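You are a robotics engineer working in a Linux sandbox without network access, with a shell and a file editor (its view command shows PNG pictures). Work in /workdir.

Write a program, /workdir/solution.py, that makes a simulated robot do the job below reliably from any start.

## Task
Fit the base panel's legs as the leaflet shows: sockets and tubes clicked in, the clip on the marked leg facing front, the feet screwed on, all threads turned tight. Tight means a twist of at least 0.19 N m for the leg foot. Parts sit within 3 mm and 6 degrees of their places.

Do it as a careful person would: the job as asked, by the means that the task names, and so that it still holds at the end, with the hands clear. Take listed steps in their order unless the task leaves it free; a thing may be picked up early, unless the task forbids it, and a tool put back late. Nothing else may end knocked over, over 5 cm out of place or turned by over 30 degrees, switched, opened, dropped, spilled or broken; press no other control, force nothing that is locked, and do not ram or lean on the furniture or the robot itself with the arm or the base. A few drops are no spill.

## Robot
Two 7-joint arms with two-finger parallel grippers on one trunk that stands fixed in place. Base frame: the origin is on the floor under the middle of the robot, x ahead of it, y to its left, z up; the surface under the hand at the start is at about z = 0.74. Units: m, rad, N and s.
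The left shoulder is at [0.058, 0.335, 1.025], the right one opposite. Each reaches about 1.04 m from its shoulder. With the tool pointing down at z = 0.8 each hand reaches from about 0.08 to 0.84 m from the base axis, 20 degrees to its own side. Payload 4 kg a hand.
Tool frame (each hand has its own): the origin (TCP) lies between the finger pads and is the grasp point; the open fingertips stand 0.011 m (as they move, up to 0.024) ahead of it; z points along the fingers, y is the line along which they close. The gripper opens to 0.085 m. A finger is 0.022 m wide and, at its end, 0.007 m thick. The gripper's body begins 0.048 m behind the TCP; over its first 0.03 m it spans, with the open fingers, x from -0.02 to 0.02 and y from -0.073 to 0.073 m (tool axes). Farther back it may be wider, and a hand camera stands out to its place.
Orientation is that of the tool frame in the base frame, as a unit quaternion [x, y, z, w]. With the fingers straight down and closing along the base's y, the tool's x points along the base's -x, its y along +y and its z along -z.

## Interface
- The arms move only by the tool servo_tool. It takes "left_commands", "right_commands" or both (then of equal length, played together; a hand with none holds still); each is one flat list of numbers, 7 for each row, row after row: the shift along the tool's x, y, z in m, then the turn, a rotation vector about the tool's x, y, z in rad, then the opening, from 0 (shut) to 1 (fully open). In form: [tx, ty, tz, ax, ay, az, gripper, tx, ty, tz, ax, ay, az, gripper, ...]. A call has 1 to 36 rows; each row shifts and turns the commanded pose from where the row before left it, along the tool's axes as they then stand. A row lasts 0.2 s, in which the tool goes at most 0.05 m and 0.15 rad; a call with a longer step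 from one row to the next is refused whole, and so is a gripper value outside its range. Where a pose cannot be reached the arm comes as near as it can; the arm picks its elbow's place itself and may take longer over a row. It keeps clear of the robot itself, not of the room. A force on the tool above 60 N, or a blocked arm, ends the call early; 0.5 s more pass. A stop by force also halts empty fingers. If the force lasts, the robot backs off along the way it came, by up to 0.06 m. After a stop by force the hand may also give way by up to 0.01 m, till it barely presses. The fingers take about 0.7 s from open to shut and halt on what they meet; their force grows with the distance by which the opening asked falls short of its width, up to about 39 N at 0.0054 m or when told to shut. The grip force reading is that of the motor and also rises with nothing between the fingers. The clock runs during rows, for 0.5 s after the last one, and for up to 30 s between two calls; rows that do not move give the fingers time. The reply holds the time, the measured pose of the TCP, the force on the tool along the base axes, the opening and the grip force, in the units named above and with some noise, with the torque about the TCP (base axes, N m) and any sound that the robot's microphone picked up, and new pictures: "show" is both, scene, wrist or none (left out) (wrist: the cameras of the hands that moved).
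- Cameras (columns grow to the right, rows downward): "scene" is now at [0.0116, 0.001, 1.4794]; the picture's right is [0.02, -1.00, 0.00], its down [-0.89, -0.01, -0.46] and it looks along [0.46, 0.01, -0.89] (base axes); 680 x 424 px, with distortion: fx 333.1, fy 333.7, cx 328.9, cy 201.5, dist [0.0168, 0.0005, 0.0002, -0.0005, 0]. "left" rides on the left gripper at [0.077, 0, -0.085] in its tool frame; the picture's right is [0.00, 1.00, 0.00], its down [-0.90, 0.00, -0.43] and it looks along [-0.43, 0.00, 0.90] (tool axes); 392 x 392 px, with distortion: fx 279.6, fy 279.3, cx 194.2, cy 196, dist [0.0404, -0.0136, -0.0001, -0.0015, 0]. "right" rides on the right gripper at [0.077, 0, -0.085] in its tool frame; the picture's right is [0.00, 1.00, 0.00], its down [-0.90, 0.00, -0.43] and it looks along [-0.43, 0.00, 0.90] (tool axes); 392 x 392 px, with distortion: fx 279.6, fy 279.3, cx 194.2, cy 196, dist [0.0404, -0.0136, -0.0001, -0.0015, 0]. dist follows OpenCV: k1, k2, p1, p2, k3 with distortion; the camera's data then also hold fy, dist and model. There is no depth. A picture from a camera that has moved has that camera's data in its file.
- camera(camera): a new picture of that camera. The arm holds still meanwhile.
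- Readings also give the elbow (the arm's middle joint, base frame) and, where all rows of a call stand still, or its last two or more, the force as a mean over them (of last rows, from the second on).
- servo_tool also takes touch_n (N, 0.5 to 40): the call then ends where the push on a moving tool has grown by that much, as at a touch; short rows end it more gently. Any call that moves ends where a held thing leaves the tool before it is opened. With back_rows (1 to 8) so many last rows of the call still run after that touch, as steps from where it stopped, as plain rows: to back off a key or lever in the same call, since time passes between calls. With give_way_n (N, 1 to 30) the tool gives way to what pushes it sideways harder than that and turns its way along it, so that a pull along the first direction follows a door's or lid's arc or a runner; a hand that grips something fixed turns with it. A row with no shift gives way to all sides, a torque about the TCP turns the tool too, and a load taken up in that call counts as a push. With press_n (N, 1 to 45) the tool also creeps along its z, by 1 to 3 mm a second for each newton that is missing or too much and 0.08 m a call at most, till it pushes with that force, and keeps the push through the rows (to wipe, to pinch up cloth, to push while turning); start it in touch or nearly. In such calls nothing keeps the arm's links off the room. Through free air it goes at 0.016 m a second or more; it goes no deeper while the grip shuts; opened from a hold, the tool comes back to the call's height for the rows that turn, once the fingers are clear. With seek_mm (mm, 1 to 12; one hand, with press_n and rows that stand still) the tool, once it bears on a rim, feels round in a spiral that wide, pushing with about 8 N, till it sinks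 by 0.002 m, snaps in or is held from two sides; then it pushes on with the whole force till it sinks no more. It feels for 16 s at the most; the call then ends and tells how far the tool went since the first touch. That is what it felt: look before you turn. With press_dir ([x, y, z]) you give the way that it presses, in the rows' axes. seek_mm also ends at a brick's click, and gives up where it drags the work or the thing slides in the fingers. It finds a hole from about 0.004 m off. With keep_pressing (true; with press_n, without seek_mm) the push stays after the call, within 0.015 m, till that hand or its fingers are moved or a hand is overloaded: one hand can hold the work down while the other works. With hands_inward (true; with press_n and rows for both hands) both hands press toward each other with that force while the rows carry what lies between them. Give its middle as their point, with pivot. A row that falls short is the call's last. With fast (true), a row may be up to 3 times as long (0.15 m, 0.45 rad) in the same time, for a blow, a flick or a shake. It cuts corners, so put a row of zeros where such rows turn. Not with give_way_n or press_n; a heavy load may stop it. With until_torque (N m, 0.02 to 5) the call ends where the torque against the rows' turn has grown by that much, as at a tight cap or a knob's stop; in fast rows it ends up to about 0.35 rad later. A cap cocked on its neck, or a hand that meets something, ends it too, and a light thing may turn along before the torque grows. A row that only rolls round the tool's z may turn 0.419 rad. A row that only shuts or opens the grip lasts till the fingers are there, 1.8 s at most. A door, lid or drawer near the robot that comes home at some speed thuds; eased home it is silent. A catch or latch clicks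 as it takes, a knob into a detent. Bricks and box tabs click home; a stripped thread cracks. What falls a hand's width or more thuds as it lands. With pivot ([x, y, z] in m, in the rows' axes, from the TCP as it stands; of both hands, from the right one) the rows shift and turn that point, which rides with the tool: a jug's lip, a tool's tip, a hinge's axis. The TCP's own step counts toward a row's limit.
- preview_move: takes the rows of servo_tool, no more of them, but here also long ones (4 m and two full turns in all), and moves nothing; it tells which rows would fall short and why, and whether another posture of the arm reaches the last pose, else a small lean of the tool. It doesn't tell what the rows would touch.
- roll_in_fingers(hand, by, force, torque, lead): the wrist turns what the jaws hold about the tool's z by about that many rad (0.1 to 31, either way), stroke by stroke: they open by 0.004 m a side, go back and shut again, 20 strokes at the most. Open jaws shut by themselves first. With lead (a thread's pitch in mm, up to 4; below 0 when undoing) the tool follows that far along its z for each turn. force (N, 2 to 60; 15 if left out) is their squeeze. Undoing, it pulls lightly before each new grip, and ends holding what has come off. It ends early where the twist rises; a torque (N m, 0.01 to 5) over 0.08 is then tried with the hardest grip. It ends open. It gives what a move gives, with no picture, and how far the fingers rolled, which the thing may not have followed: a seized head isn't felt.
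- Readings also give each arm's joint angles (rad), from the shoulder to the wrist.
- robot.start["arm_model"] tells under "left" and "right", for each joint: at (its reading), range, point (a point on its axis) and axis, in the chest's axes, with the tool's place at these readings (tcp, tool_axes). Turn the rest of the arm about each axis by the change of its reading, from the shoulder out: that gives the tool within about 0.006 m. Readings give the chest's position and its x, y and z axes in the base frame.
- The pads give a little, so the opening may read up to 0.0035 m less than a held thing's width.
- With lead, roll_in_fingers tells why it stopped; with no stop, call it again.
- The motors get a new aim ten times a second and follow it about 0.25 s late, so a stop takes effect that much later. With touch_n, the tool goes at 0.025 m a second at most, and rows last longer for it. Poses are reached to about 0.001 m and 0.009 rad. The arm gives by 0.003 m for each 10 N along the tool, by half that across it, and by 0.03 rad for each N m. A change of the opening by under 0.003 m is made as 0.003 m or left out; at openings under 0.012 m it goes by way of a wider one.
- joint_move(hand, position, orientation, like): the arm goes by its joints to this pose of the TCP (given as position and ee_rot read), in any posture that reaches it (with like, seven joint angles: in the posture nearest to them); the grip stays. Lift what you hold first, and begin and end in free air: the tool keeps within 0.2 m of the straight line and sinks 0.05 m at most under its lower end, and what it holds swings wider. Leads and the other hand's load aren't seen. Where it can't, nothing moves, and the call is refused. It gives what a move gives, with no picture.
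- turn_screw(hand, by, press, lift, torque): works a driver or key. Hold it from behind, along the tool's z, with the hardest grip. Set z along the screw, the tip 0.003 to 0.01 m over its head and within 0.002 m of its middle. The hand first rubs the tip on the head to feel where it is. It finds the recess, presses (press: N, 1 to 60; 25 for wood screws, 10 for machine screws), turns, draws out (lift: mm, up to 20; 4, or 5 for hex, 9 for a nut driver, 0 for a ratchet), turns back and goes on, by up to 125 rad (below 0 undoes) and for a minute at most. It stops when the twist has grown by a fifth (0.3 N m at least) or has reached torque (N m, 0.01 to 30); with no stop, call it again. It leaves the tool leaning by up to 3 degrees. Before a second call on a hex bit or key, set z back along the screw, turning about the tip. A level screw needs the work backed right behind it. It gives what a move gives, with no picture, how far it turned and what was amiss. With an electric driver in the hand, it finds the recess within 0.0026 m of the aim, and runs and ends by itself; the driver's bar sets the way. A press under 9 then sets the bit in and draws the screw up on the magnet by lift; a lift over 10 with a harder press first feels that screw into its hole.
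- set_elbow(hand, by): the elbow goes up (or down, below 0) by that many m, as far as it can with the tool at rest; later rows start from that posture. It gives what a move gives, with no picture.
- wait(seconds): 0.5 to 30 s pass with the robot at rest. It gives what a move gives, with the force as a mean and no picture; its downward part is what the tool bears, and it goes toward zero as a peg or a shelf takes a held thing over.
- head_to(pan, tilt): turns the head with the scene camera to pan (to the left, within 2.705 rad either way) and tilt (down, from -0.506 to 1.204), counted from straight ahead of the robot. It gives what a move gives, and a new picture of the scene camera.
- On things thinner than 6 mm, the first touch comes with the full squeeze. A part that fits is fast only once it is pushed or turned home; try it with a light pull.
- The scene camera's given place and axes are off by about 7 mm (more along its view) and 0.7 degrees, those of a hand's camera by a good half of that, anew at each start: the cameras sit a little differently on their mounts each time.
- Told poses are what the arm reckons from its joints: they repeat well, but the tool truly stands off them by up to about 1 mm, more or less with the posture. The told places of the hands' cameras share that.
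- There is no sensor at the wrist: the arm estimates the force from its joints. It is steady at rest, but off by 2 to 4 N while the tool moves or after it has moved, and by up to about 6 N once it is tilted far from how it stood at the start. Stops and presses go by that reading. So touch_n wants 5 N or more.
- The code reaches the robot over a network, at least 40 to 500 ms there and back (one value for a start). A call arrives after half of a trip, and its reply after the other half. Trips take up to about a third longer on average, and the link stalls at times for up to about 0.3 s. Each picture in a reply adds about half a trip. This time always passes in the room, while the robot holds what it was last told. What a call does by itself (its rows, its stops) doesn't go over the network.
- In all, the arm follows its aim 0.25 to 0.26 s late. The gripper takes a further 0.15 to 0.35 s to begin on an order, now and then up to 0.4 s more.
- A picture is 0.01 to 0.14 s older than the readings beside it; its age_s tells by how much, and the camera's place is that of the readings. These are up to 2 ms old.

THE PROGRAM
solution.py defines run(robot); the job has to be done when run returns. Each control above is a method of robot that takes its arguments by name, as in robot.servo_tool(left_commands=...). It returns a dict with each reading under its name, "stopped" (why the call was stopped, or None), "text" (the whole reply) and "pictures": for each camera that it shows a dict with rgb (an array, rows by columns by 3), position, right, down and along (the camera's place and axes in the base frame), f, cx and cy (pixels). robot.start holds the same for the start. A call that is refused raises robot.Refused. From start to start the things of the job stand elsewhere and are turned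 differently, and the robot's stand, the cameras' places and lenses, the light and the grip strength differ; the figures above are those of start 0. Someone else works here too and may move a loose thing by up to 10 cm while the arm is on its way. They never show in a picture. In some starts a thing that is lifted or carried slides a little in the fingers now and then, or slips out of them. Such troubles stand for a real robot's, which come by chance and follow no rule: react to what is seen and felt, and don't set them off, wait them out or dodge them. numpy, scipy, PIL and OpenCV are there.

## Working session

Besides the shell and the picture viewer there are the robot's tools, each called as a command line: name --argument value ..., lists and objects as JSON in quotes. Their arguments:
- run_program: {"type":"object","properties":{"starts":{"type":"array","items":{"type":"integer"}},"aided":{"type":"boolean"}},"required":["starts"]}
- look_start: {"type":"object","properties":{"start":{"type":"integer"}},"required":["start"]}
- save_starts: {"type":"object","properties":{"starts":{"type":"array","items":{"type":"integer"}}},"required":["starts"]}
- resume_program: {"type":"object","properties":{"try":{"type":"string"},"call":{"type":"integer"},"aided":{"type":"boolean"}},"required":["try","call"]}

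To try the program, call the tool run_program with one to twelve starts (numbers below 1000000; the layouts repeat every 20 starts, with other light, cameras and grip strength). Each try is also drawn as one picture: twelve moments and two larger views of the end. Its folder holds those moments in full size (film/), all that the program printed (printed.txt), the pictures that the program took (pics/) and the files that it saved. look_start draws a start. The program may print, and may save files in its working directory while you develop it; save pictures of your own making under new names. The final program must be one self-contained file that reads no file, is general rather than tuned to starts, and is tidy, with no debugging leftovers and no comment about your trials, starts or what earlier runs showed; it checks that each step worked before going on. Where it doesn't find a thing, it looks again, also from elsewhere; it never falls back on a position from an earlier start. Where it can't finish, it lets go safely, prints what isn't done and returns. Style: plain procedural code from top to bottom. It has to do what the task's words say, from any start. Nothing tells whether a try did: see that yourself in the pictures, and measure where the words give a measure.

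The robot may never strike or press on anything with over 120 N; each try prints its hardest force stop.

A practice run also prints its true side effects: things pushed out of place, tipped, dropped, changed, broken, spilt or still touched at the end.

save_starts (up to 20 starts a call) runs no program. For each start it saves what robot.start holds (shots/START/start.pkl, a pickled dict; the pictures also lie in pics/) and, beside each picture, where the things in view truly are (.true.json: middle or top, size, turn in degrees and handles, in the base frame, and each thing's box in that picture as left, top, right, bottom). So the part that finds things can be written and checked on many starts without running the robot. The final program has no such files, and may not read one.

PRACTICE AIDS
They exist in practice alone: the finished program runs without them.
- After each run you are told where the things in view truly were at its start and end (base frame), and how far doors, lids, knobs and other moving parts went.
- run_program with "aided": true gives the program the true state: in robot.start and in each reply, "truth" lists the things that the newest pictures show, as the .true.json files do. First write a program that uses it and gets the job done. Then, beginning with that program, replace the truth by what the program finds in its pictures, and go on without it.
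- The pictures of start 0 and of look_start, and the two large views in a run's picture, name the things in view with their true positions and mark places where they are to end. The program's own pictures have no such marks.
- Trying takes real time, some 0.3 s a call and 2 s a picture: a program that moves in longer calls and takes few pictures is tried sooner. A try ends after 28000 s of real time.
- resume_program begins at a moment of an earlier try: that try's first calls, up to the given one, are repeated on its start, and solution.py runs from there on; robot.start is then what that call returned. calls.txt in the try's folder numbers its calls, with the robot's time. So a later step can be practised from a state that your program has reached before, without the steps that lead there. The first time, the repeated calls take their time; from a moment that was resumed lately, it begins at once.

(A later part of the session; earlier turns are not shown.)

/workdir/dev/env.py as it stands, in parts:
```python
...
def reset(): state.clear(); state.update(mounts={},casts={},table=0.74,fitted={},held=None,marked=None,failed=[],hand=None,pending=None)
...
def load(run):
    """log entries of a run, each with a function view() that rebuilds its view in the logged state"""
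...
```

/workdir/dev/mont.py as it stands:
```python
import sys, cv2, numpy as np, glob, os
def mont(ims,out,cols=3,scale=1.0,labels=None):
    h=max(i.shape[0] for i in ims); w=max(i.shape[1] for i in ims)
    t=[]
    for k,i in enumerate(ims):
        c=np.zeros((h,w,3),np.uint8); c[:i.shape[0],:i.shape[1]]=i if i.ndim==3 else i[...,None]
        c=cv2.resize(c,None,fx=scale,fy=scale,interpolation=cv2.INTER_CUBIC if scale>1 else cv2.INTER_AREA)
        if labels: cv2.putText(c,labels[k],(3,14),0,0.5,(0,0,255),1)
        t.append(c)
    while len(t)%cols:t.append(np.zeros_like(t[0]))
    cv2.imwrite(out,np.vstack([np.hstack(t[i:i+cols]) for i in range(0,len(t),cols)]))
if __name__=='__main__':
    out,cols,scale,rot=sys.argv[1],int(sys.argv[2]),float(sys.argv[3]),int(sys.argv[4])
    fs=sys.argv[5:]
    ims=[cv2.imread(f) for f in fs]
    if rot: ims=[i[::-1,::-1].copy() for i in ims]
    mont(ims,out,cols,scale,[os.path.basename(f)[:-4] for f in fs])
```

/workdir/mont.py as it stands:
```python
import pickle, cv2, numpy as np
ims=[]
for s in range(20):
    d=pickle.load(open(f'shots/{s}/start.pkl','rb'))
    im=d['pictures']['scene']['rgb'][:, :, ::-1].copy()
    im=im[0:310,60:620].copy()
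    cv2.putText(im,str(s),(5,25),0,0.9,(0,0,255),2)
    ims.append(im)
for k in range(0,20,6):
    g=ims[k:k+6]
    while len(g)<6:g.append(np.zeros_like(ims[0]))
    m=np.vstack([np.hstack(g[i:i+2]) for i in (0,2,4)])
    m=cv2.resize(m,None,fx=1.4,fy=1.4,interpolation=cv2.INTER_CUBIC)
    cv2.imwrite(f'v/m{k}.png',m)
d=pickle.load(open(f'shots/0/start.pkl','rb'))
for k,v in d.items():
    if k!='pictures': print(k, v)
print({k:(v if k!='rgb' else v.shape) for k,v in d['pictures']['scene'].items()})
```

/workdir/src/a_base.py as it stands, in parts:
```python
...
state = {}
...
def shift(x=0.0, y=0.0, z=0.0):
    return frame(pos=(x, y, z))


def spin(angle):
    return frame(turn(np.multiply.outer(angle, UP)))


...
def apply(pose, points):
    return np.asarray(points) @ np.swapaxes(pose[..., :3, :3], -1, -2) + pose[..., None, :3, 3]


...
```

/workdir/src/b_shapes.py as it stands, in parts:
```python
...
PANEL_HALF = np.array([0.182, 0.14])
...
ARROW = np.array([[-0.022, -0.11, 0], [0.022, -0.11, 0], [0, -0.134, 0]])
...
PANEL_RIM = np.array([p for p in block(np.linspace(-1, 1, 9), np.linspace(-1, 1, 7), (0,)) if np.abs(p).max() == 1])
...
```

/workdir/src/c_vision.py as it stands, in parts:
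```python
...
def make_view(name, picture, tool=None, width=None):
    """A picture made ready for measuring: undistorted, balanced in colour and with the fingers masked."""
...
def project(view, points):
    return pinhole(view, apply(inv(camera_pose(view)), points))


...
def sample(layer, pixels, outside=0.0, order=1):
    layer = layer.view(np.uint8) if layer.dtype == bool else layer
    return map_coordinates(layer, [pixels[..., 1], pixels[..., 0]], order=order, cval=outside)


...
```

run_program --starts '[206,207,208,209,210,211,212,213,214,215,216,217]'

```text
start 206: the program ran to its end; ended at 1382 s after 532 calls; force stops 0; side effects: none; picture: runs/057_start206/film.png
truly, at the start (base frame, m): unit base panel middle [0.47, 0.045, 0.749], turned -87.0 degrees; leg clip middle [0.569, 0.464, 0.751], turned -65.0 degrees; leg socket middle [0.299, 0.379, 0.761], turned -92.0 degrees; leg tube middle [0.55, 0.296, 0.79], turned -105.0 degrees; leg foot middle [0.292, -0.297, 0.764], turned -95.0 degrees; leg socket middle [0.296, 0.294, 0.761], turned -92.0 degrees; leg tube middle [0.517, -0.182, 0.79], turned -78.0 degrees; leg foot middle [0.372, -0.412, 0.764], turned 50.0 degrees; leg socket middle [0.384, 0.376, 0.761], turned -92.0 degrees; leg tube middle [0.465, 0.271, 0.79], turned -98.0 degrees; leg foot middle [0.658, -0.229, 0.764], turned -39.0 degrees; leg socket middle [0.381, 0.291, 0.761], turned -92.0 degrees; leg tube middle [0.534, -0.307, 0.756], turned 173.0 degrees; leg foot middle [0.473, -0.382, 0.764], turned -175.0 degrees; foot board middle [0.385, -0.25, 0.752], turned -86.0 degrees; socket board middle [0.34, 0.335, 0.746], turned -92.0 degrees
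truly, at the end (base frame, m): unit base panel middle [0.471, 0.045, 0.749], turned -86.0 degrees; leg clip middle [0.364, 0.173, 0.797], turned -85.0 degrees; leg socket middle [0.39, -0.095, 0.767], turned 93.0 degrees; leg tube middle [0.39, -0.095, 0.813], turned 96.0 degrees; leg foot middle [0.553, 0.185, 0.865], turned 100.0 degrees; leg socket middle [0.373, 0.174, 0.767], turned 93.0 degrees; leg tube middle [0.373, 0.174, 0.813], turned 156.0 degrees; leg foot middle [0.57, -0.084, 0.865], turned -27.0 degrees; leg socket middle [0.553, 0.185, 0.767], turned 93.0 degrees; leg tube middle [0.57, -0.084, 0.813], turned -148.0 degrees; leg foot middle [0.373, 0.174, 0.865], turned 80.0 degrees; leg socket middle [0.57, -0.084, 0.767], turned -86.0 degrees; leg tube middle [0.553, 0.185, 0.813], turned 40.0 degrees; leg foot middle [0.39, -0.095, 0.865], turned -49.0 degrees; socket board middle [0.34, 0.335, 0.746], turned -92.0 degrees
Setback: no foot is in sight and in reach.
All sockets, tubes, the clip and the feet are fitted.

start 207: the program ran to its end; ended at 71 s after 84 calls; force stops 0; side effects: none; picture: runs/057_start207/film.png
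truly, at the start (base frame, m): unit base panel middle [0.486, 0.04, 0.749], turned -88.0 degrees; leg clip middle [0.571, 0.458, 0.751], turned -48.0 degrees; leg socket middle [0.317, 0.39, 0.761], turned -76.0 degrees; leg tube middle [0.613, 0.304, 0.79], turned -59.0 degrees; leg foot middle [0.454, -0.426, 0.764], turned 57.0 degrees; leg socket middle [0.337, 0.308, 0.761], turned -76.0 degrees; leg tube middle [0.605, -0.198, 0.79], turned -73.0 degrees; leg foot middle [0.318, -0.364, 0.759], turned -11.0 degrees; leg socket middle [0.4, 0.41, 0.761], turned -76.0 degrees; leg tube middle [0.622, 0.37, 0.79], turned -100.0 degrees; leg foot middle [0.494, -0.206, 0.759], turned -95.0 degrees; leg socket middle [0.42, 0.328, 0.761], turned -76.0 degrees; leg tube middle [0.691, -0.346, 0.756], turned -12.0 degrees; leg foot middle [0.545, -0.306, 0.764], turned -44.0 degrees; foot board middle [0.376, -0.253, 0.752], turned -90.0 degrees; socket board middle [0.368, 0.359, 0.746], turned -76.0 degrees
truly, at the end (base frame, m): unit base panel middle [0.486, 0.04, 0.749], turned -88.0 degrees; leg clip middle [0.571, 0.458, 0.751], turned -48.0 degrees; leg socket middle [0.317, 0.39, 0.761], turned -76.0 degrees; leg tube middle [0.613, 0.304, 0.79], turned -59.0 degrees; leg foot middle [0.454, -0.426, 0.764], turned 57.0 degrees; leg socket middle [0.337, 0.308, 0.761], turned -76.0 degrees; leg tube middle [0.605, -0.198, 0.79], turned -73.0 degrees; leg foot middle [0.318, -0.364, 0.759], turned -11.0 degrees; leg socket middle [0.4, 0.41, 0.761], turned -76.0 degrees; leg tube middle [0.622, 0.37, 0.79], turned -100.0 degrees; leg foot middle [0.494, -0.206, 0.759], turned -95.0 degrees; leg socket middle [0.42, 0.328, 0.761], turned -76.0 degrees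; leg tube middle [0.691, -0.346, 0.756], turned -12.0 degrees; leg foot middle [0.545, -0.306, 0.764], turned -44.0 degrees; socket board middle [0.368, 0.359, 0.746], turned -76.0 degrees
Setback: the panel is not in sight.
Setback: the panel is not in sight.
Setback: the panel is not in sight.
Setback: the panel is not in sight.
Setback: the panel is not in sight.
Setback: the panel is not in sight.
Setback: the panel is not in sight.
Setback: the panel is not in sight.
Setback: the panel is not in sight.
Setback: the panel is not in sight.
Not fitted: 4 x socket, 4 x tube, 1 x clip, 4 x foot.

start 208: the program ran to its end; ended at 83 s after 84 calls; force stops 0; side effects: none; picture: runs/057_start208/film.png
truly, at the start (base frame, m): unit base panel middle [0.499, 0.061, 0.749], turned 177.0 degrees; leg clip middle [0.7, 0.393, 0.751], turned -73.0 degrees; leg socket middle [0.333, 0.396, 0.761], turned -87.0 degrees; leg tube middle [0.672, 0.278, 0.79], turned -74.0 degrees; leg foot middle [0.455, -0.156, 0.764], turned 93.0 degrees; leg socket middle [0.337, 0.311, 0.761], turned -87.0 degrees; leg tube middle [0.633, -0.215, 0.756], turned -157.0 degrees; leg foot middle [0.403, -0.312, 0.767], turned -90.0 degrees; leg socket middle [0.418, 0.4, 0.761], turned -87.0 degrees; leg tube middle [0.609, 0.305, 0.756], turned 78.0 degrees; leg foot middle [0.611, -0.382, 0.764], turned -6.0 degrees; leg socket middle [0.422, 0.315, 0.761], turned -87.0 degrees; leg tube middle [0.6, -0.288, 0.79], turned -101.0 degrees; leg foot middle [0.51, -0.444, 0.764], turned 144.0 degrees; socket board middle [0.378, 0.355, 0.746], turned -87.0 degrees; foot board middle [0.445, -0.27, 0.752], turned -90.0 degrees
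truly, at the end (base frame, m): unit base panel middle [0.499, 0.061, 0.749], turned 177.0 degrees; leg clip middle [0.7, 0.393, 0.751], turned -73.0 degrees; leg socket middle [0.333, 0.396, 0.761], turned -87.0 degrees; leg tube middle [0.672, 0.278, 0.79], turned -74.0 degrees; leg foot middle [0.455, -0.156, 0.764], turned 93.0 degrees; leg socket middle [0.337, 0.311, 0.761], turned -87.0 degrees; leg tube middle [0.633, -0.215, 0.756], turned -157.0 degrees; leg foot middle [0.403, -0.312, 0.767], turned -90.0 degrees; leg socket middle [0.418, 0.4, 0.761], turned -87.0 degrees; leg tube middle [0.609, 0.305, 0.756], turned 78.0 degrees; leg foot middle [0.611, -0.382, 0.764], turned -6.0 degrees; leg socket middle [0.422, 0.315, 0.761], turned -87.0 degrees; leg tube middle [0.6, -0.288, 0.79], turned -101.0 degrees; leg foot middle [0.51, -0.444, 0.764], turned 144.0 degrees; socket board middle [0.378, 0.355, 0.746], turned -87.0 degrees
Setback: the panel is not in sight.
Setback: the panel is not in sight.
Setback: the panel is not in sight.
Setback: the panel is not in sight.
Setback: the panel is not in sight.
Setback: the panel is not in sight.
Setback: the panel is not in sight.
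Setback: the panel is not in sight.
Setback: the panel is not in sight.
Setback: the panel is not in sight.
Not fitted: 4 x socket, 4 x tube, 1 x clip, 4 x foot.

start 209: the program ran to its end; ended at 1588 s after 608 calls; force stops 0; side effects: none; picture: runs/057_start209/film.png
truly, at the start (base frame, m): unit base panel middle [0.365, 0.027, 0.749], turned -95.0 degrees; leg clip middle [0.361, 0.463, 0.751], turned -117.0 degrees; leg socket middle [0.261, 0.374, 0.761], turned -97.0 degrees; leg tube middle [0.51, 0.283, 0.756], turned -161.0 degrees; leg foot middle [0.498, -0.399, 0.764], turned 116.0 degrees; leg socket middle [0.25, 0.29, 0.761], turned -97.0 degrees; leg tube middle [0.485, -0.224, 0.79], turned -124.0 degrees; leg foot middle [0.377, -0.425, 0.764], turned 110.0 degrees; leg socket middle [0.345, 0.364, 0.761], turned -97.0 degrees; leg tube middle [0.467, 0.359, 0.756], turned -10.0 degrees; leg foot middle [0.374, -0.226, 0.767], turned -90.0 degrees; leg socket middle [0.334, 0.28, 0.761], turned -97.0 degrees; leg tube middle [0.52, -0.285, 0.79], turned -105.0 degrees; leg foot middle [0.656, -0.255, 0.764], turned -29.0 degrees; foot board middle [0.332, -0.268, 0.752], turned -90.0 degrees; socket board middle [0.297, 0.327, 0.746], turned -97.0 degrees
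truly, at the end (base frame, m): unit base panel middle [0.383, 0.018, 0.749], turned -88.0 degrees; leg clip middle [0.279, 0.149, 0.797], turned -88.0 degrees; leg socket middle [0.288, 0.149, 0.767], turned -88.0 degrees; leg tube middle [0.468, 0.156, 0.813], turned 46.0 degrees; leg foot middle [0.468, 0.156, 0.865], turned 35.0 degrees; leg socket middle [0.298, -0.12, 0.767], turned -88.0 degrees; leg tube middle [0.478, -0.114, 0.813], turned -175.0 degrees; leg foot middle [0.288, 0.149, 0.865], turned -126.0 degrees; leg socket middle [0.478, -0.114, 0.767], turned -88.0 degrees; leg tube middle [0.288, 0.149, 0.813], turned -152.0 degrees; leg foot middle [0.298, -0.12, 0.865], turned -35.0 degrees; leg socket middle [0.468, 0.156, 0.767], turned -88.0 degrees; leg tube middle [0.298, -0.12, 0.813], turned 169.0 degrees; leg foot middle [0.478, -0.114, 0.865], turned -119.0 degrees; socket board middle [0.297, 0.327, 0.746], turned -97.0 degrees
Setback: the socket has slipped out of the fingers.
Setback: the tube has slipped out of the fingers.
Setback: the clip is not home.
All sockets, tubes, the clip and the feet are fitted.

start 210: the program ran to its end; ended at 2030 s after 735 calls; force stops 0; side effects: none; picture: runs/057_start210/film.png
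truly, at the start (base frame, m): unit base panel middle [0.387, 0.016, 0.749], turned -91.0 degrees; leg clip middle [0.486, 0.456, 0.751], turned -66.0 degrees; leg socket middle [0.274, 0.379, 0.761], turned -90.0 degrees; leg tube middle [0.494, 0.267, 0.756], turned 106.0 degrees; leg foot middle [0.464, -0.282, 0.759], turned -58.0 degrees; leg socket middle [0.274, 0.294, 0.761], turned -90.0 degrees; leg tube middle [0.49, -0.213, 0.757], turned 122.0 degrees; leg foot middle [0.246, -0.3, 0.764], turned 14.0 degrees; leg socket middle [0.359, 0.38, 0.761], turned -90.0 degrees; leg tube middle [0.512, 0.362, 0.756], turned 167.0 degrees; leg foot middle [0.248, -0.394, 0.764], turned 175.0 degrees; leg socket middle [0.359, 0.295, 0.761], turned -90.0 degrees; leg tube middle [0.593, -0.383, 0.756], turned 111.0 degrees; leg foot middle [0.502, -0.391, 0.764], turned 155.0 degrees; socket board middle [0.316, 0.337, 0.746], turned -90.0 degrees; foot board middle [0.345, -0.27, 0.752], turned -90.0 degrees
truly, at the end (base frame, m): unit base panel middle [0.37, -0.001, 0.749], turned -95.0 degrees; leg clip middle [0.283, 0.143, 0.797], turned -95.0 degrees; leg socket middle [0.292, 0.142, 0.767], turned 85.0 degrees; leg tube middle [0.448, -0.143, 0.813], turned 39.0 degrees; leg foot middle [0.471, 0.126, 0.865], turned -84.0 degrees; leg socket middle [0.268, -0.127, 0.767], turned -95.0 degrees; leg tube middle [0.268, -0.127, 0.813], turned -173.0 degrees; leg foot middle [0.268, -0.127, 0.865], turned -114.0 degrees; leg socket middle [0.471, 0.126, 0.767], turned -95.0 degrees; leg tube middle [0.292, 0.142, 0.813], turned -56.0 degrees; leg foot middle [0.292, 0.142, 0.865], turned -71.0 degrees; leg socket middle [0.448, -0.143, 0.767], turned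 -95.0 degrees; leg tube middle [0.471, 0.126, 0.813], turned 46.0 degrees; leg foot middle [0.448, -0.143, 0.865], turned 115.0 degrees; socket board middle [0.316, 0.337, 0.746], turned -90.0 degrees
Setback: the tube does not go in.
All sockets, tubes, the clip and the feet are fitted.

start 211: the program ran to its end; ended at 1410 s after 555 calls; force stops 0; side effects: none; picture: runs/057_start211/film.png
truly, at the start (base frame, m): unit base panel middle [0.401, -0.006, 0.749], turned -86.0 degrees; leg clip middle [0.496, 0.397, 0.751], turned -89.0 degrees; leg socket middle [0.282, 0.329, 0.761], turned -83.0 degrees; leg tube middle [0.454, 0.263, 0.79], turned -94.0 degrees; leg foot middle [0.355, -0.439, 0.764], turned 0.0 degrees; leg socket middle [0.293, 0.244, 0.761], turned -83.0 degrees; leg tube middle [0.5, -0.232, 0.756], turned -3.0 degrees; leg foot middle [0.228, -0.323, 0.764], turned -88.0 degrees; leg socket middle [0.366, 0.339, 0.761], turned -83.0 degrees; leg tube middle [0.517, 0.252, 0.79], turned -74.0 degrees; leg foot middle [0.657, -0.308, 0.764], turned -163.0 degrees; leg socket middle [0.377, 0.255, 0.761], turned -83.0 degrees; leg tube middle [0.485, -0.318, 0.756], turned 19.0 degrees; leg foot middle [0.47, -0.449, 0.764], turned -28.0 degrees; leaflet middle [0.738, -0.01, 0.873], turned -79.0 degrees; foot board middle [0.328, -0.314, 0.752], turned -90.0 degrees
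truly, at the end (base frame, m): unit base panel middle [0.401, -0.006, 0.749], turned -86.0 degrees; leg clip middle [0.292, 0.121, 0.797], turned -85.0 degrees; leg socket middle [0.302, 0.122, 0.767], turned -86.0 degrees; leg tube middle [0.501, -0.134, 0.813], turned 14.0 degrees; leg foot middle [0.302, 0.122, 0.865], turned -160.0 degrees; leg socket middle [0.481, 0.135, 0.767], turned 94.0 degrees; leg tube middle [0.322, -0.147, 0.813], turned 92.0 degrees; leg foot middle [0.322, -0.147, 0.865], turned 125.0 degrees; leg socket middle [0.322, -0.147, 0.767], turned -86.0 degrees; leg tube middle [0.302, 0.122, 0.813], turned -74.0 degrees; leg foot middle [0.501, -0.134, 0.865], turned 156.0 degrees; leg socket middle [0.501, -0.134, 0.767], turned 94.0 degrees; leg tube middle [0.481, 0.135, 0.813], turned 148.0 degrees; leg foot middle [0.481, 0.135, 0.865], turned -84.0 degrees
Setback: the tube has slipped out of the fingers.
Setback: no foot is in sight and in reach.
All sockets, tubes, the clip and the feet are fitted.

start 212: the program ran to its end; ended at 2039 s after 715 calls; force stops 0; side effects: none; picture: runs/057_start212/film.png
truly, at the start (base frame, m): unit base panel middle [0.349, 0.085, 0.749], turned -91.0 degrees; leg clip middle [0.461, 0.506, 0.751], turned -108.0 degrees; leg socket middle [0.28, 0.406, 0.761], turned -89.0 degrees; leg tube middle [0.494, 0.324, 0.756], turned -12.0 degrees; leg foot middle [0.612, -0.205, 0.764], turned -48.0 degrees; leg socket middle [0.282, 0.321, 0.761], turned -89.0 degrees; leg tube middle [0.47, -0.216, 0.756], turned 100.0 degrees; leg foot middle [0.292, -0.368, 0.764], turned 144.0 degrees; leg socket middle [0.365, 0.407, 0.761], turned -89.0 degrees; leg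 tube middle [0.482, 0.413, 0.756], turned -147.0 degrees; leg foot middle [0.392, -0.386, 0.764], turned 159.0 degrees; leg socket middle [0.367, 0.322, 0.761], turned -89.0 degrees; leg tube middle [0.531, -0.355, 0.756], turned 145.0 degrees; leg foot middle [0.372, -0.248, 0.767], turned -90.0 degrees; socket board middle [0.324, 0.364, 0.746], turned -89.0 degrees; leaflet middle [0.738, 0.153, 0.873], turned -108.0 degrees
truly, at the end (base frame, m): unit base panel middle [0.35, 0.083, 0.749], turned -91.0 degrees; leg clip middle [0.254, 0.22, 0.797], turned -90.0 degrees; leg socket middle [0.257, -0.049, 0.767], turned 89.0 degrees; leg tube middle [0.263, 0.22, 0.813], turned 68.0 degrees; leg foot middle [0.437, -0.054, 0.865], turned -83.0 degrees; leg socket middle [0.263, 0.22, 0.767], turned -92.0 degrees; leg tube middle [0.257, -0.049, 0.813], turned 38.0 degrees; leg foot middle [0.257, -0.049, 0.865], turned 74.0 degrees; leg socket middle [0.443, 0.216, 0.767], turned -91.0 degrees; leg tube middle [0.437, -0.054, 0.813], turned 28.0 degrees; leg foot middle [0.263, 0.22, 0.865], turned -114.0 degrees; leg socket middle [0.437, -0.054, 0.767], turned -91.0 degrees; leg tube middle [0.443, 0.216, 0.813], turned 21.0 degrees; leg foot middle [0.443, 0.216, 0.865], turned -173.0 degrees; socket board middle [0.324, 0.364, 0.746], turned -89.0 degrees
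Setback: the fingers have missed the foot.
Setback: the fingers have missed the foot.
Setback: the fingers have missed the foot.
Setback: the fingers have missed the foot.
All sockets, tubes, the clip and the feet are fitted.

start 213: the program ran to its end; ended at 1863 s after 615 calls; force stops 0; side effects: none; picture: runs/057_start213/film.png
truly, at the start (base frame, m): unit base panel middle [0.427, 0.028, 0.749], turned -91.0 degrees; leg clip middle [0.595, 0.447, 0.751], turned -111.0 degrees; leg socket middle [0.326, 0.386, 0.761], turned -97.0 degrees; leg tube middle [0.511, 0.26, 0.79], turned -92.0 degrees; leg foot middle [0.303, -0.247, 0.765], turned 111.0 degrees; leg socket middle [0.316, 0.302, 0.761], turned -97.0 degrees; leg tube middle [0.585, -0.214, 0.756], turned 154.0 degrees; leg foot middle [0.348, -0.425, 0.764], turned -161.0 degrees; leg socket middle [0.411, 0.376, 0.761], turned -97.0 degrees; leg tube middle [0.518, 0.323, 0.756], turned 179.0 degrees; leg foot middle [0.438, -0.227, 0.767], turned -90.0 degrees; leg socket middle [0.401, 0.292, 0.761], turned -97.0 degrees; leg tube middle [0.545, -0.311, 0.79], turned -86.0 degrees; leg foot middle [0.448, -0.362, 0.765], turned 48.0 degrees; foot board middle [0.395, -0.27, 0.752], turned -90.0 degrees; leaflet middle [0.72, 0.127, 0.873], turned -95.0 degrees
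truly, at the end (base frame, m): unit base panel middle [0.445, 0.018, 0.749], turned -84.0 degrees; leg clip middle [0.331, 0.141, 0.797], turned -85.0 degrees; leg socket middle [0.52, 0.162, 0.767], turned -84.0 degrees; leg tube middle [0.52, 0.162, 0.813], turned 36.0 degrees; leg foot middle [0.52, 0.162, 0.865], turned 42.0 degrees; leg socket middle [0.341, 0.143, 0.767], turned 96.0 degrees; leg tube middle [0.548, -0.107, 0.813], turned -120.0 degrees; leg foot middle [0.548, -0.107, 0.865], turned 120.0 degrees; leg socket middle [0.369, -0.126, 0.767], turned 96.0 degrees; leg tube middle [0.369, -0.126, 0.813], turned 27.0 degrees; leg foot middle [0.369, -0.126, 0.865], turned -15.0 degrees; leg socket middle [0.548, -0.107, 0.767], turned -83.0 degrees; leg tube middle [0.341, 0.143, 0.813], turned 54.0 degrees; leg foot middle [0.341, 0.143, 0.865], turned -122.0 degrees; socket board middle [0.363, 0.339, 0.746], turned -97.0 degrees
Setback: the socket has slipped out of the fingers.
Setback: no foot is in sight and in reach.
Setback: the clip is not home.
All sockets, tubes, the clip and the feet are fitted.

start 214: the program ran to its end; ended at 1708 s after 630 calls; force stops 0; side effects: none; picture: runs/057_start214/film.png
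truly, at the start (base frame, m): unit base panel middle [0.406, -0.08, 0.749], turned -93.0 degrees; leg clip middle [0.606, 0.335, 0.751], turned 42.0 degrees; leg socket middle [0.337, 0.32, 0.761], turned -103.0 degrees; leg tube middle [0.642, 0.163, 0.756], turned -95.0 degrees; leg foot middle [0.305, -0.361, 0.767], turned -82.0 degrees; leg socket middle [0.317, 0.238, 0.761], turned -103.0 degrees; leg tube middle [0.566, -0.308, 0.79], turned -99.0 degrees; leg foot middle [0.297, -0.519, 0.759], turned -144.0 degrees; leg socket middle [0.419, 0.301, 0.761], turned -103.0 degrees; leg tube middle [0.585, 0.202, 0.79], turned -80.0 degrees; leg foot middle [0.513, -0.386, 0.764], turned -111.0 degrees; leg socket middle [0.4, 0.218, 0.761], turned -103.0 degrees; leg tube middle [0.499, -0.308, 0.79], turned -104.0 degrees; leg foot middle [0.52, -0.529, 0.764], turned 158.0 degrees; socket board middle [0.368, 0.269, 0.746], turned -103.0 degrees; foot board middle [0.353, -0.397, 0.752], turned -82.0 degrees
truly, at the end (base frame, m): unit base panel middle [0.398, -0.127, 0.749], turned -96.0 degrees; leg clip middle [0.314, 0.018, 0.797], turned -95.0 degrees; leg socket middle [0.293, -0.251, 0.767], turned -97.0 degrees; leg tube middle [0.502, -0.003, 0.813], turned 24.0 degrees; leg foot middle [0.293, -0.251, 0.865], turned 23.0 degrees; leg socket middle [0.323, 0.017, 0.767], turned -96.0 degrees; leg tube middle [0.472, -0.271, 0.813], turned -87.0 degrees; leg foot middle [0.502, -0.003, 0.865], turned -93.0 degrees; leg socket middle [0.472, -0.271, 0.767], turned -97.0 degrees; leg tube middle [0.323, 0.017, 0.813], turned 49.0 degrees; leg foot middle [0.472, -0.271, 0.865], turned -179.0 degrees; leg socket middle [0.502, -0.003, 0.767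], turned -96.0 degrees; leg tube middle [0.293, -0.251, 0.813], turned -40.0 degrees; leg foot middle [0.323, 0.017, 0.865], turned -37.0 degrees; foot board middle [0.349, -0.408, 0.752], turned -87.0 degrees
Setback: the panel is not where it was.
Setback: the fingers have missed the foot.
All sockets, tubes, the clip and the feet are fitted.

start 215: the program ran to its end; ended at 1680 s after 594 calls; force stops 0; side effects: none; picture: runs/057_start215/film.png
truly, at the start (base frame, m): unit base panel middle [0.448, -0.008, 0.749], turned 0.0 degrees; leg clip middle [0.495, 0.372, 0.751], turned -106.0 degrees; leg socket middle [0.289, 0.292, 0.761], turned -81.0 degrees; leg tube middle [0.542, 0.198, 0.756], turned 1.0 degrees; leg foot middle [0.455, -0.523, 0.764], turned -34.0 degrees; leg socket middle [0.302, 0.208, 0.761], turned -81.0 degrees; leg tube middle [0.562, -0.222, 0.756], turned -147.0 degrees; leg foot middle [0.341, -0.383, 0.767], turned -70.0 degrees; leg socket middle [0.373, 0.305, 0.761], turned -81.0 degrees; leg tube middle [0.643, 0.197, 0.79], turned -67.0 degrees; leg foot middle [0.392, -0.274, 0.767], turned -70.0 degrees; leg socket middle [0.386, 0.221, 0.761], turned -81.0 degrees; leg tube middle [0.57, -0.45, 0.756], turned 151.0 degrees; leg foot middle [0.314, -0.494, 0.764], turned -173.0 degrees; socket board middle [0.337, 0.257, 0.746], turned -81.0 degrees; foot board middle [0.366, -0.328, 0.752], turned -70.0 degrees
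truly, at the end (base frame, m): unit base panel middle [0.45, -0.007, 0.749], turned 0.0 degrees; leg clip middle [0.314, -0.105, 0.797], turned 0.0 degrees; leg socket middle [0.584, -0.097, 0.767], turned 180.0 degrees; leg tube middle [0.314, -0.096, 0.813], turned -111.0 degrees; leg foot middle [0.315, 0.084, 0.865], turned 0.0 degrees; leg socket middle [0.314, -0.096, 0.767], turned 180.0 degrees; leg tube middle [0.584, -0.097, 0.813], turned -151.0 degrees; leg foot middle [0.585, 0.083, 0.865], turned -7.0 degrees; leg socket middle [0.585, 0.083, 0.767], turned 0.0 degrees; leg tube middle [0.585, 0.083, 0.813], turned -68.0 degrees; leg foot middle [0.584, -0.097, 0.865], turned 157.0 degrees; leg socket middle [0.315, 0.084, 0.767], turned 180.0 degrees; leg tube middle [0.315, 0.084, 0.813], turned 68.0 degrees; leg foot middle [0.314, -0.096, 0.865], turned -45.0 degrees; foot board middle [0.366, -0.328, 0.752], turned -70.0 degrees
Setback: the hand has fallen short of its goal.
All sockets, tubes, the clip and the feet are fitted.

start 216: the program ran to its end; ended at 2279 s after 896 calls; force stops 0; side effects: lg foot1 on the floor; picture: runs/057_start216/film.png
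truly, at the start (base frame, m): unit base panel middle [0.422, -0.012, 0.749], turned -95.0 degrees; leg clip middle [0.575, 0.39, 0.751], turned 66.0 degrees; leg socket middle [0.335, 0.353, 0.761], turned -108.0 degrees; leg tube middle [0.525, 0.24, 0.79], turned -72.0 degrees; leg foot middle [0.282, -0.306, 0.767], turned -90.0 degrees; leg socket middle [0.309, 0.272, 0.761], turned -108.0 degrees; leg tube middle [0.612, -0.26, 0.79], turned -98.0 degrees; leg foot middle [0.282, -0.391, 0.767], turned -90.0 degrees; leg socket middle [0.416, 0.327, 0.761], turned -108.0 degrees; leg tube middle [0.563, 0.296, 0.79], turned -95.0 degrees; leg foot middle [0.633, -0.331, 0.764], turned 17.0 degrees; leg socket middle [0.39, 0.246, 0.761], turned -108.0 degrees; leg tube middle [0.522, -0.337, 0.756], turned -157.0 degrees; leg foot middle [0.532, -0.446, 0.764], turned 170.0 degrees; socket board middle [0.363, 0.3, 0.746], turned -108.0 degrees; leaflet middle [0.773, 0.03, 0.873], turned -107.0 degrees
truly, at the end (base frame, m): unit base panel middle [0.422, -0.012, 0.749], turned -95.0 degrees; leg clip middle [0.334, 0.132, 0.797], turned -95.0 degrees; leg socket middle [0.523, 0.115, 0.767], turned 85.0 degrees; leg tube middle [0.499, -0.154, 0.813], turned -177.0 degrees; leg foot middle [0.344, 0.131, 0.865], turned 62.0 degrees; leg socket middle [0.344, 0.131, 0.767], turned 85.0 degrees; leg tube middle [0.344, 0.131, 0.813], turned 13.0 degrees; leg foot middle [0.418, 0.483, 0.019], turned 116.0 degrees; leg socket middle [0.32, -0.138, 0.767], turned -95.0 degrees; leg tube middle [0.523, 0.115, 0.813], turned 37.0 degrees; leg foot middle [0.499, -0.154, 0.865], turned -86.0 degrees; leg socket middle [0.499, -0.154, 0.767], turned -95.0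 degrees; leg tube middle [0.32, -0.138, 0.813], turned 162.0 degrees; leg foot middle [0.523, 0.115, 0.865], turned -65.0 degrees; foot board middle [0.324, -0.348, 0.752], turned -90.0 degrees
Setback: the socket has slipped out of the fingers.
Setback: the fingers have missed the tube.
Setback: the clip is not home.
Setback: the foot is not on its leg.
Setback: no foot is in sight and in reach.
Setback: no foot is in sight and in reach.
Setback: no foot is in sight and in reach.
Setback: no foot is in sight and in reach.
Setback: no foot is in sight and in reach.
Setback: no foot is in sight and in reach.
Setback: no foot is in sight and in reach.
Setback: no foot is in sight and in reach.
Setback: no foot is in sight and in reach.
Setback: no foot is in sight and in reach.
Not fitted: 1 x foot.

start 217: the program ran to its end; ended at 1914 s after 652 calls; force stops 0; side effects: none; picture: runs/057_start217/film.png
truly, at the start (base frame, m): unit base panel middle [0.492, 0.037, 0.749], turned -90.0 degrees; leg clip middle [0.596, 0.395, 0.751], turned -53.0 degrees; leg socket middle [0.31, 0.392, 0.761], turned -93.0 degrees; leg tube middle [0.628, 0.292, 0.79], turned -71.0 degrees; leg foot middle [0.336, -0.22, 0.767], turned -92.0 degrees; leg socket middle [0.305, 0.307, 0.761], turned -93.0 degrees; leg tube middle [0.529, -0.198, 0.756], turned 149.0 degrees; leg foot middle [0.369, -0.43, 0.764], turned 106.0 degrees; leg socket middle [0.395, 0.387, 0.761], turned -93.0 degrees; leg tube middle [0.568, 0.304, 0.79], turned -68.0 degrees; leg foot middle [0.702, -0.277, 0.764], turned 148.0 degrees; leg socket middle [0.39, 0.302, 0.761], turned -93.0 degrees; leg tube middle [0.531, -0.254, 0.756], turned 133.0 degrees; leg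 foot middle [0.526, -0.359, 0.764], turned 60.0 degrees; foot board middle [0.377, -0.264, 0.752], turned -92.0 degrees; socket board middle [0.35, 0.347, 0.746], turned -93.0 degrees
truly, at the end (base frame, m): unit base panel middle [0.492, 0.036, 0.749], turned -90.0 degrees; leg clip middle [0.392, 0.171, 0.797], turned -90.0 degrees; leg socket middle [0.402, 0.171, 0.767], turned 90.0 degrees; leg tube middle [0.582, -0.099, 0.813], turned -121.0 degrees; leg foot middle [0.582, 0.171, 0.865], turned -16.0 degrees; leg socket middle [0.582, -0.099, 0.767], turned -90.0 degrees; leg tube middle [0.402, -0.099, 0.813], turned 167.0 degrees; leg foot middle [0.402, 0.171, 0.865], turned -135.0 degrees; leg socket middle [0.402, -0.099, 0.767], turned 90.0 degrees; leg tube middle [0.402, 0.171, 0.813], turned 16.0 degrees; leg foot middle [0.582, -0.099, 0.865], turned 92.0 degrees; leg socket middle [0.582, 0.171, 0.767], turned -90.0 degrees; leg tube middle [0.582, 0.171, 0.813], turned 36.0 degrees; leg foot middle [0.402, -0.099, 0.865], turned 135.0 degrees; socket board middle [0.35, 0.347, 0.746], turned -93.0 degrees
Setback: the socket has slipped out of the fingers.
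Setback: the tube has slipped out of the fingers.
Setback: the clip has slipped out of the fingers.
Setback: no foot is in sight and in reach.
All sockets, tubes, the clip and the feet are fitted.
```

```bash
cd /workdir && ls runs/057_start207/pics | head -12; cat src/d_panel.py; sed -n 1,110p src/c_vision.py; python dev/mont.py v/m207.png 2 1.3 0 $(ls runs/057_start207/pics/*scene.png | sed -n 2p) $(ls runs/057_start208/pics/*scene.png | sed -n 2p)
```

```text
000_left.json
000_left.png
000_right.json
000_right.png
000_scene.json
000_scene.png
006_scene.json
006_scene.png
007_scene.json
007_scene.png
008_scene.json
008_scene.png
# ---------------------------------------------------------------- the panel

def guess_panel(view):
    """A rough pose of the panel's top: the orange arrow with grey board behind it and wood round that."""
    height = state["table"] + PANEL_THICKNESS
    orange = (view["red"] > 1.55 * view["green"]) & (view["red"] > 2.2 * view["blue"]) & (view["red"] > 0.7)
    inner, outer = (PANEL_RIM * np.r_[PANEL_HALF + margin, 0] for margin in (-0.012, 0.02))
    best = (0.5, None)
    for middle, area in blobs(orange & ~view["hidden"]):
        if area > 10:
            poses = shift(*unproject(view, middle, height)) @ spin(np.radians(np.arange(360))) @ shift(*-ARROW.mean(0))
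            score = (sample(view["pale"], project(view, apply(poses, inner))).mean(axis=1)
                     - 0.5 * sample(view["pale"], project(view, apply(poses, outer))).mean(axis=1))
            if score.max() > best[0]:
                best = (score.max(), poses[score.argmax()])
    return best[1]


def calibrate(views):
    """Fits the cameras' mounts and the panel together, to the panel's marks and the open finger pads.

    Each view may also stand off its told place a little. Returns the share of the outlines that fit.
    """
    names = sorted({view["name"] for view in views})
    panel, mounts = state["panel"], {name: state["mounts"].get(name, np.eye(4)) for name in names}

    def mount(steps, name):
        return mounts[name] @ nudge(np.eye(4), steps[6 + 6 * names.index(name):][:6], np.zeros(3))

    def panel_seen(steps, view, number):
        slack = shift(*steps[6 + 6 * len(names) + 3 * number:][:3])
        return inv(slack @ view["told"] @ mount(steps, view["name"])) @ nudge(panel, steps[:6], panel[:3, 3])

    def tool_seen(steps, view):
        return inv(view["told"] @ mount(steps, view["name"])) @ view["tool"]

    sightings = [(view, panel_faces(), partial(panel_seen, view=view, number=n)) for n, view in enumerate(views)]
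    for view in views:
        if view["tool"] is not None:
            pad = block((-0.0095, 0.0095), view["width"] / 2 + np.array([-0.0005, 0.0077]), (-0.028, 0.0092))
            bare = dict(view, hidden=np.zeros(view["size"], bool))
            sightings.append((bare, [("black", [pad, pad * (1, -1, 1)])], partial(tool_seen, view=view)))
    spread = [0.02, 0.02, 0.01, 0, 0, 0.05] + ([0.005] * 3 + [0.008] * 3) * len(names) + [0.0004] * 3 * len(views)
    steps, _, _ = fit_outlines(sightings[:len(views)], spread, (24, 16, 10, 6, 3))
    panel, mounts = nudge(panel, steps[:6], panel[:3, 3]), {name: mount(steps, name) for name in names}
    steps, share, _ = fit_outlines(sightings, spread, (6, 4, 3, 2, 1.5))
    state["mounts"].update({name: mount(steps, name) for name in names})
    state["panel"] = nudge(panel, steps[:6], panel[:3, 3])
    state["table"] = state["panel"][2, 3] - PANEL_THICKNESS
    return share


def marked_leg(views):
    """The leg beside the green dot, or None."""
    for view in views:
        green = (view["green"] > 1.3 * view["red"]) & (view["green"] > 1.2 * view["blue"]) & (view["green"] > 0.4)
        for middle, area in sorted(blobs(green & ~view["hidden"]), key=lambda blob: -blob[1]):
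            dot = apply(inv(state["panel"]), [unproject(view, middle, state["panel"][2, 3])])[0]
            if area > 8 and (np.abs(dot[:2]) < PANEL_HALF).all():
                return int(np.argmin(norm(np.array(LEGS) - dot, axis=1)))
    return None


# ---------------------------------------------------------------- pictures

WOOD = np.array([1.0, 0.862, 0.658], np.float32)
WORK_AREA = np.array([[0.08, -0.76], [1.0, 0.76]])


def ramp(value, zero, one):
    return np.clip((value - zero) / (one - zero), 0, 1)


def make_view(name, picture, tool=None, width=None):
    """A picture made ready for measuring: undistorted, balanced in colour and with the fingers masked."""
    lens = np.array([[picture["f"], 0, picture["cx"]], [0, picture.get("fy", picture["f"]), picture["cy"]], [0, 0, 1]])
    height, columns = picture["rgb"].shape[:2]
    maps = cv2.initUndistortRectifyMap(lens, np.array(picture.get("dist", [0.0] * 5), float), None, lens,
                                       (columns, height), cv2.CV_32FC1)
    rgb = cv2.remap(picture["rgb"].astype(np.float32), *maps, cv2.INTER_CUBIC, borderMode=cv2.BORDER_REPLICATE)
    rgb = cv2.GaussianBlur(rgb, (0, 0), 0.6)
    axes = Rotation.from_matrix(np.transpose([picture["right"], picture["down"], picture["along"]])).as_matrix()
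    view = dict(name=name, lens=lens, told=frame(axes, picture["position"]), size=(height, columns),
                tool=tool, width=width)
    view["hidden"] = (maps[0] < 2) | (maps[0] > columns - 3) | (maps[1] < 2) | (maps[1] > height - 3)
    if tool is not None:
        view["hidden"] |= silhouette(view, finger_solids(width), tool, 3 if name in state["mounts"] else 12)

    pixels = rgb[~view["hidden"]][::7]
    if name not in state["casts"]:
        warmth = pixels @ (1, 1, -2)
        wood = np.median(pixels[warmth > 0.6 * np.percentile(warmth, 95)], axis=0)
        state["casts"][name] = wood / wood[0] / WOOD
    pixels = pixels / state["casts"][name]
    lit = pixels[pixels[:, 0] > 0.55 * np.percentile(pixels[:, 0], 90)]
    gain = np.median(np.where(lit[:, 2] > 0.85 * lit[:, 0], lit[:, 0] / 0.85, lit[:, 0]))
    red, green, blue = cv2.split(rgb / (state["casts"][name] * gain).astype(np.float32))
    dark = ramp(red + 1.5 * np.maximum(red - blue, 0), 0.72, 0.52)
    view.update({"red": red, "green": green, "blue": blue, "dark": dark,
                 "pale": ramp((blue + 0.03) / (red + 0.03), 0.74, 0.9) * (1 - dark),
                 "black": -(red + green) / 2, "white": blue, "not white": -blue})
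    return view


def camera_pose(view):
    return view["told"] @ state["mounts"].get(view["name"], np.eye(4))


def pinhole(view, points):
    return points[..., :2] / np.maximum(points[..., 2:], 0.01) * view["lens"].diagonal()[:2] + view["lens"][:2, 2]


def project(view, points):
    return pinhole(view, apply(inv(camera_pose(view)), points))


def unproject(view, pixels, height):
    """Where the rays through these pixels meet a level plane."""
    flat = (np.asarray(pixels, float) - view["lens"][:2, 2]) / view["lens"].diagonal()[:2]
    pose = camera_pose(view)
    rays = np.concatenate([flat, np.ones_like(flat[..., :1])], axis=-1) @ pose[:3, :3].T
    return pose[:3, 3] + rays * (height - pose[2, 3]) / np.minimum(rays[..., 2:], -1e-3)


def sample(layer, pixels, outside=0.0, order=1):
    layer = layer.view(np.uint8) if layer.dtype == bool else layer
    return map_coordinates(layer, [pixels[..., 1], pixels[..., 0]], order=order, cval=outside)


def is_hidden(view, pixels):
    return sample(view["hidden"], pixels, outside=1, order=0) > 0


def fill_hulls(size, clouds):
    mask = np.zeros(size, np.uint8)
    for cloud in clouds:
        cv2.fillConvexPoly(mask, cv2.convexHull(np.round(np.clip(cloud, -5000, 5000) * 8).astype(np.int32)), 1, shift=3)
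    return mask


def widen(mask, margin):
    kernel = cv2.getStructuringElement(cv2.MORPH_ELLIPSE, (2 * margin + 1, 2 * margin + 1))
    return cv2.dilate(mask.astype(np.uint8), kernel) > 0


def silhouette(view, solids, pose, margin=0):
    relative = inv(camera_pose(view)) @ pose
    clouds = [apply(relative, solid) for solid in solids]
    return widen(fill_hulls(view["size"], [pinhole(view, c) for c in clouds if c[:, 2].max() > 0.03]), margin)


def masked(view, mask):
    return dict(view, hidden=view["hidden"] | mask)


def top_view(view, height, cell, layers):
    """The view as its camera would see it if it looked straight down, with cells of this size at that height."""
    eye = camera_pose(view)[:3, 3]
    focal = (eye[2] - height) / cell
    column, row = (eye[0] - WORK_AREA[0, 0]) / cell, (WORK_AREA[1, 1] - eye[1]) / cell
    lens = np.array([[focal, 0, column], [0, focal, row], [0, 0, 1]])
    size = tuple(((WORK_AREA[1] - WORK_AREA[0]) / cell).astype(int)[::-1])
    top = dict(name=None, lens=lens, told=frame(np.diag([1.0, -1.0, -1.0]), eye), size=size)
    pixels = project(view, unproject(top, np.dstack(np.indices(size)[::-1]), height))
    top.update({layer: sample(view[layer], pixels) for layer in layers}, hidden=is_hidden(view, pixels))
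    return top


def blobs(mask):
    """Middle and pixel count of each patch of a mask."""
    _, _, stats, middles = cv2.connectedComponentsWithStats(mask.astype(np.uint8))
    return list(zip(middles[1:], stats[1:, cv2.CC_STAT_AREA]))
```

View /workdir/v/m207.png

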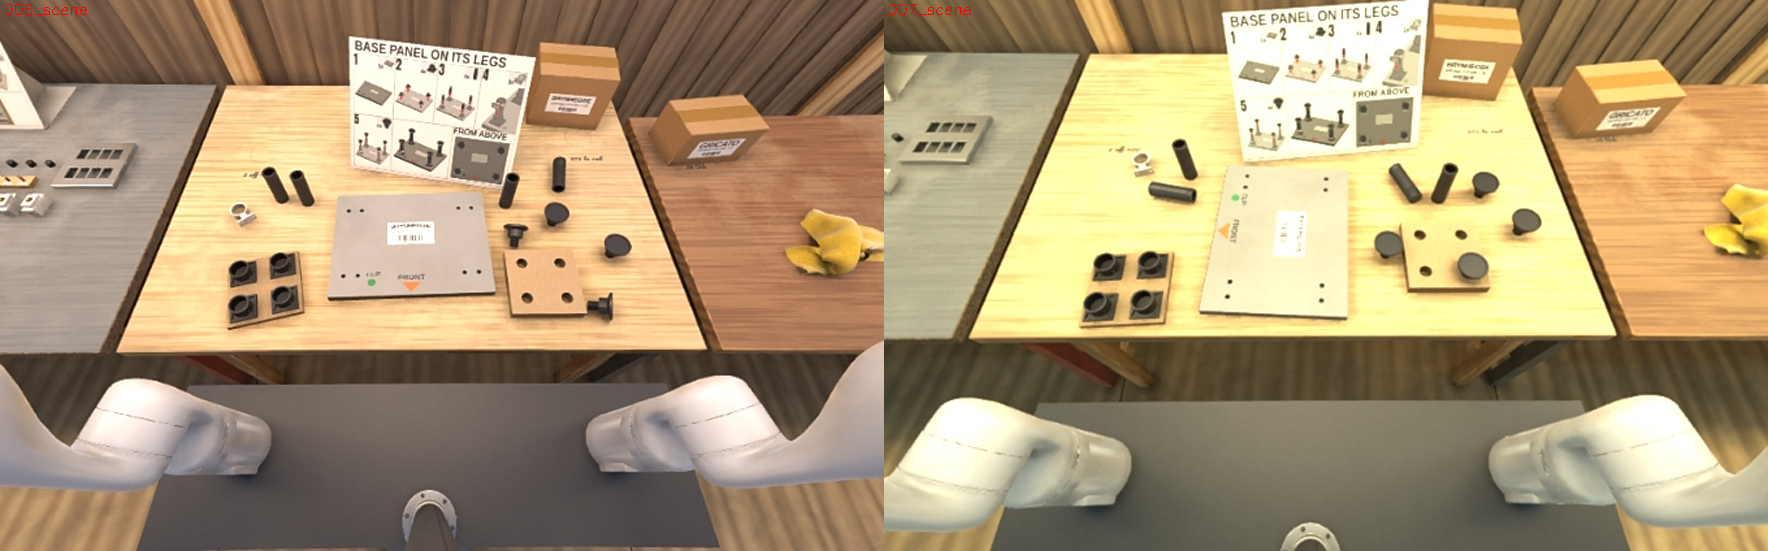

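```bash
cd /workdir && ls shots | sort -n | tr '\n' ' '; cat > dev/t_exp.py <<'E'
exec(open('/workdir/dev/env.py').read())
def pic_of(f):
    j=json.load(open(f[:-4]+'.json')); return dict(j,rgb=cv2.imread(f)[...,::-1])
for s in (206,207,208,209):
    f=sorted(glob.glob(f'/workdir/runs/057_start{s}/pics/*scene.png'))[1]
    reset(); p=pic_of(f); v=make_view('scene',p)
    P={206:(0.47,0.045,-87),207:(0.486,0.04,-88),208:(0.499,0.061,177),209:(.365,.027,-95)}[s]
    pose=shift(P[0],P[1],.758)@spin(np.radians(P[2]))
    a=project(v,apply(pose,[ARROW.mean(0)]))[0].round().astype(int)
    w=np.s_[a[1]-8:a[1]+9,a[0]-8:a[0]+9]
    k=np.argsort((v['red'][w]/v['blue'][w]).ravel())[-15]
    print(s,'cast',state['casts']['scene'],'arrow raw',p['rgb'][w].reshape(-1,3)[k],'bal',[round(float(v[c][w].ravel()[k]),2) for c in('red','green','blue')],'pale',sample(v['pale'],project(v,apply(pose,PANEL_RIM*np.r_[PANEL_HALF-.02,0]))).mean(),'clip',(p['rgb']>=253).mean(axis=(0,1)))
E
OPENBLAS_NUM_THREADS=1 python dev/t_exp.py; nproc
```

```text
0 1 2 3 4 5 6 7 8 9 10 11 12 13 14 15 16 17 18 19 206 cast [1.     0.9782 0.9446] arrow raw [220 109  56] bal [1.26, 0.64, 0.35] pale 0.96428573 clip [0.0002 0.0001 0.    ]
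207 cast [1.     0.9064 0.8347] arrow raw [249 155  89] bal [1.11, 0.77, 0.49] pale 0.96428573 clip [0.1408 0.0214 0.0015]
208 cast [1.     1.0634 0.8738] arrow raw [250 192 101] bal [0.99, 0.72, 0.46] pale 0.8959676 clip [0.2929 0.1861 0.0102]
209 cast [1.     0.8677 0.7386] arrow raw [248 123  60] bal [1.28, 0.74, 0.43] pale 0.96428573 clip [0.0266 0.0009 0.    ]
2
```

save_starts --starts '[207,208,300,301,302,303,304,305,306,307,308,309,310,311,312,313,314,315,316,317]'

```text
shots/207: start.pkl, pics/000_scene.true.json, pics/000_right.true.json, pics/000_left.true.json
shots/208: start.pkl, pics/000_scene.true.json, pics/000_right.true.json, pics/000_left.true.json
shots/300: start.pkl, pics/000_scene.true.json, pics/000_right.true.json, pics/000_left.true.json
shots/301: start.pkl, pics/000_scene.true.json, pics/000_right.true.json, pics/000_left.true.json
shots/302: start.pkl, pics/000_scene.true.json, pics/000_right.true.json, pics/000_left.true.json
shots/303: start.pkl, pics/000_scene.true.json, pics/000_right.true.json, pics/000_left.true.json
shots/304: start.pkl, pics/000_scene.true.json, pics/000_right.true.json, pics/000_left.true.json
shots/305: start.pkl, pics/000_scene.true.json, pics/000_right.true.json, pics/000_left.true.json
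shots/306: start.pkl, pics/000_scene.true.json, pics/000_right.true.json, pics/000_left.true.json
shots/307: start.pkl, pics/000_scene.true.json, pics/000_right.true.json, pics/000_left.true.json
shots/308: start.pkl, pics/000_scene.true.json, pics/000_right.true.json, pics/000_left.true.json
shots/309: start.pkl, pics/000_scene.true.json, pics/000_right.true.json, pics/000_left.true.json
shots/310: start.pkl, pics/000_scene.true.json, pics/000_right.true.json, pics/000_left.true.json
shots/311: start.pkl, pics/000_scene.true.json, pics/000_right.true.json, pics/000_left.true.json
shots/312: start.pkl, pics/000_scene.true.json, pics/000_right.true.json, pics/000_left.true.json
shots/313: start.pkl, pics/000_scene.true.json, pics/000_right.true.json, pics/000_left.true.json
shots/314: start.pkl, pics/000_scene.true.json, pics/000_right.true.json, pics/000_left.true.json
shots/315: start.pkl, pics/000_scene.true.json, pics/000_right.true.json, pics/000_left.true.json
shots/316: start.pkl, pics/000_scene.true.json, pics/000_right.true.json, pics/000_left.true.json
shots/317: start.pkl, pics/000_scene.true.json, pics/000_right.true.json, pics/000_left.true.json
```

save_starts --starts '[318,319,320,321,322,323,324,325,326,327,328,329,330,331,332,333,334,335,336,337]'

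```text
shots/318: start.pkl, pics/000_scene.true.json, pics/000_right.true.json, pics/000_left.true.json
shots/319: start.pkl, pics/000_scene.true.json, pics/000_right.true.json, pics/000_left.true.json
shots/320: start.pkl, pics/000_scene.true.json, pics/000_right.true.json, pics/000_left.true.json
shots/321: start.pkl, pics/000_scene.true.json, pics/000_right.true.json, pics/000_left.true.json
shots/322: start.pkl, pics/000_scene.true.json, pics/000_right.true.json, pics/000_left.true.json
shots/323: start.pkl, pics/000_scene.true.json, pics/000_right.true.json, pics/000_left.true.json
shots/324: start.pkl, pics/000_scene.true.json, pics/000_right.true.json, pics/000_left.true.json
shots/325: start.pkl, pics/000_scene.true.json, pics/000_right.true.json, pics/000_left.true.json
shots/326: start.pkl, pics/000_scene.true.json, pics/000_right.true.json, pics/000_left.true.json
shots/327: start.pkl, pics/000_scene.true.json, pics/000_right.true.json, pics/000_left.true.json
shots/328: start.pkl, pics/000_scene.true.json, pics/000_right.true.json, pics/000_left.true.json
shots/329: start.pkl, pics/000_scene.true.json, pics/000_right.true.json, pics/000_left.true.json
shots/330: start.pkl, pics/000_scene.true.json, pics/000_right.true.json, pics/000_left.true.json
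shots/331: start.pkl, pics/000_scene.true.json, pics/000_right.true.json, pics/000_left.true.json
shots/332: start.pkl, pics/000_scene.true.json, pics/000_right.true.json, pics/000_left.true.json
shots/333: start.pkl, pics/000_scene.true.json, pics/000_right.true.json, pics/000_left.true.json
shots/334: start.pkl, pics/000_scene.true.json, pics/000_right.true.json, pics/000_left.true.json
shots/335: start.pkl, pics/000_scene.true.json, pics/000_right.true.json, pics/000_left.true.json
shots/336: start.pkl, pics/000_scene.true.json, pics/000_right.true.json, pics/000_left.true.json
shots/337: start.pkl, pics/000_scene.true.json, pics/000_right.true.json, pics/000_left.true.json
```

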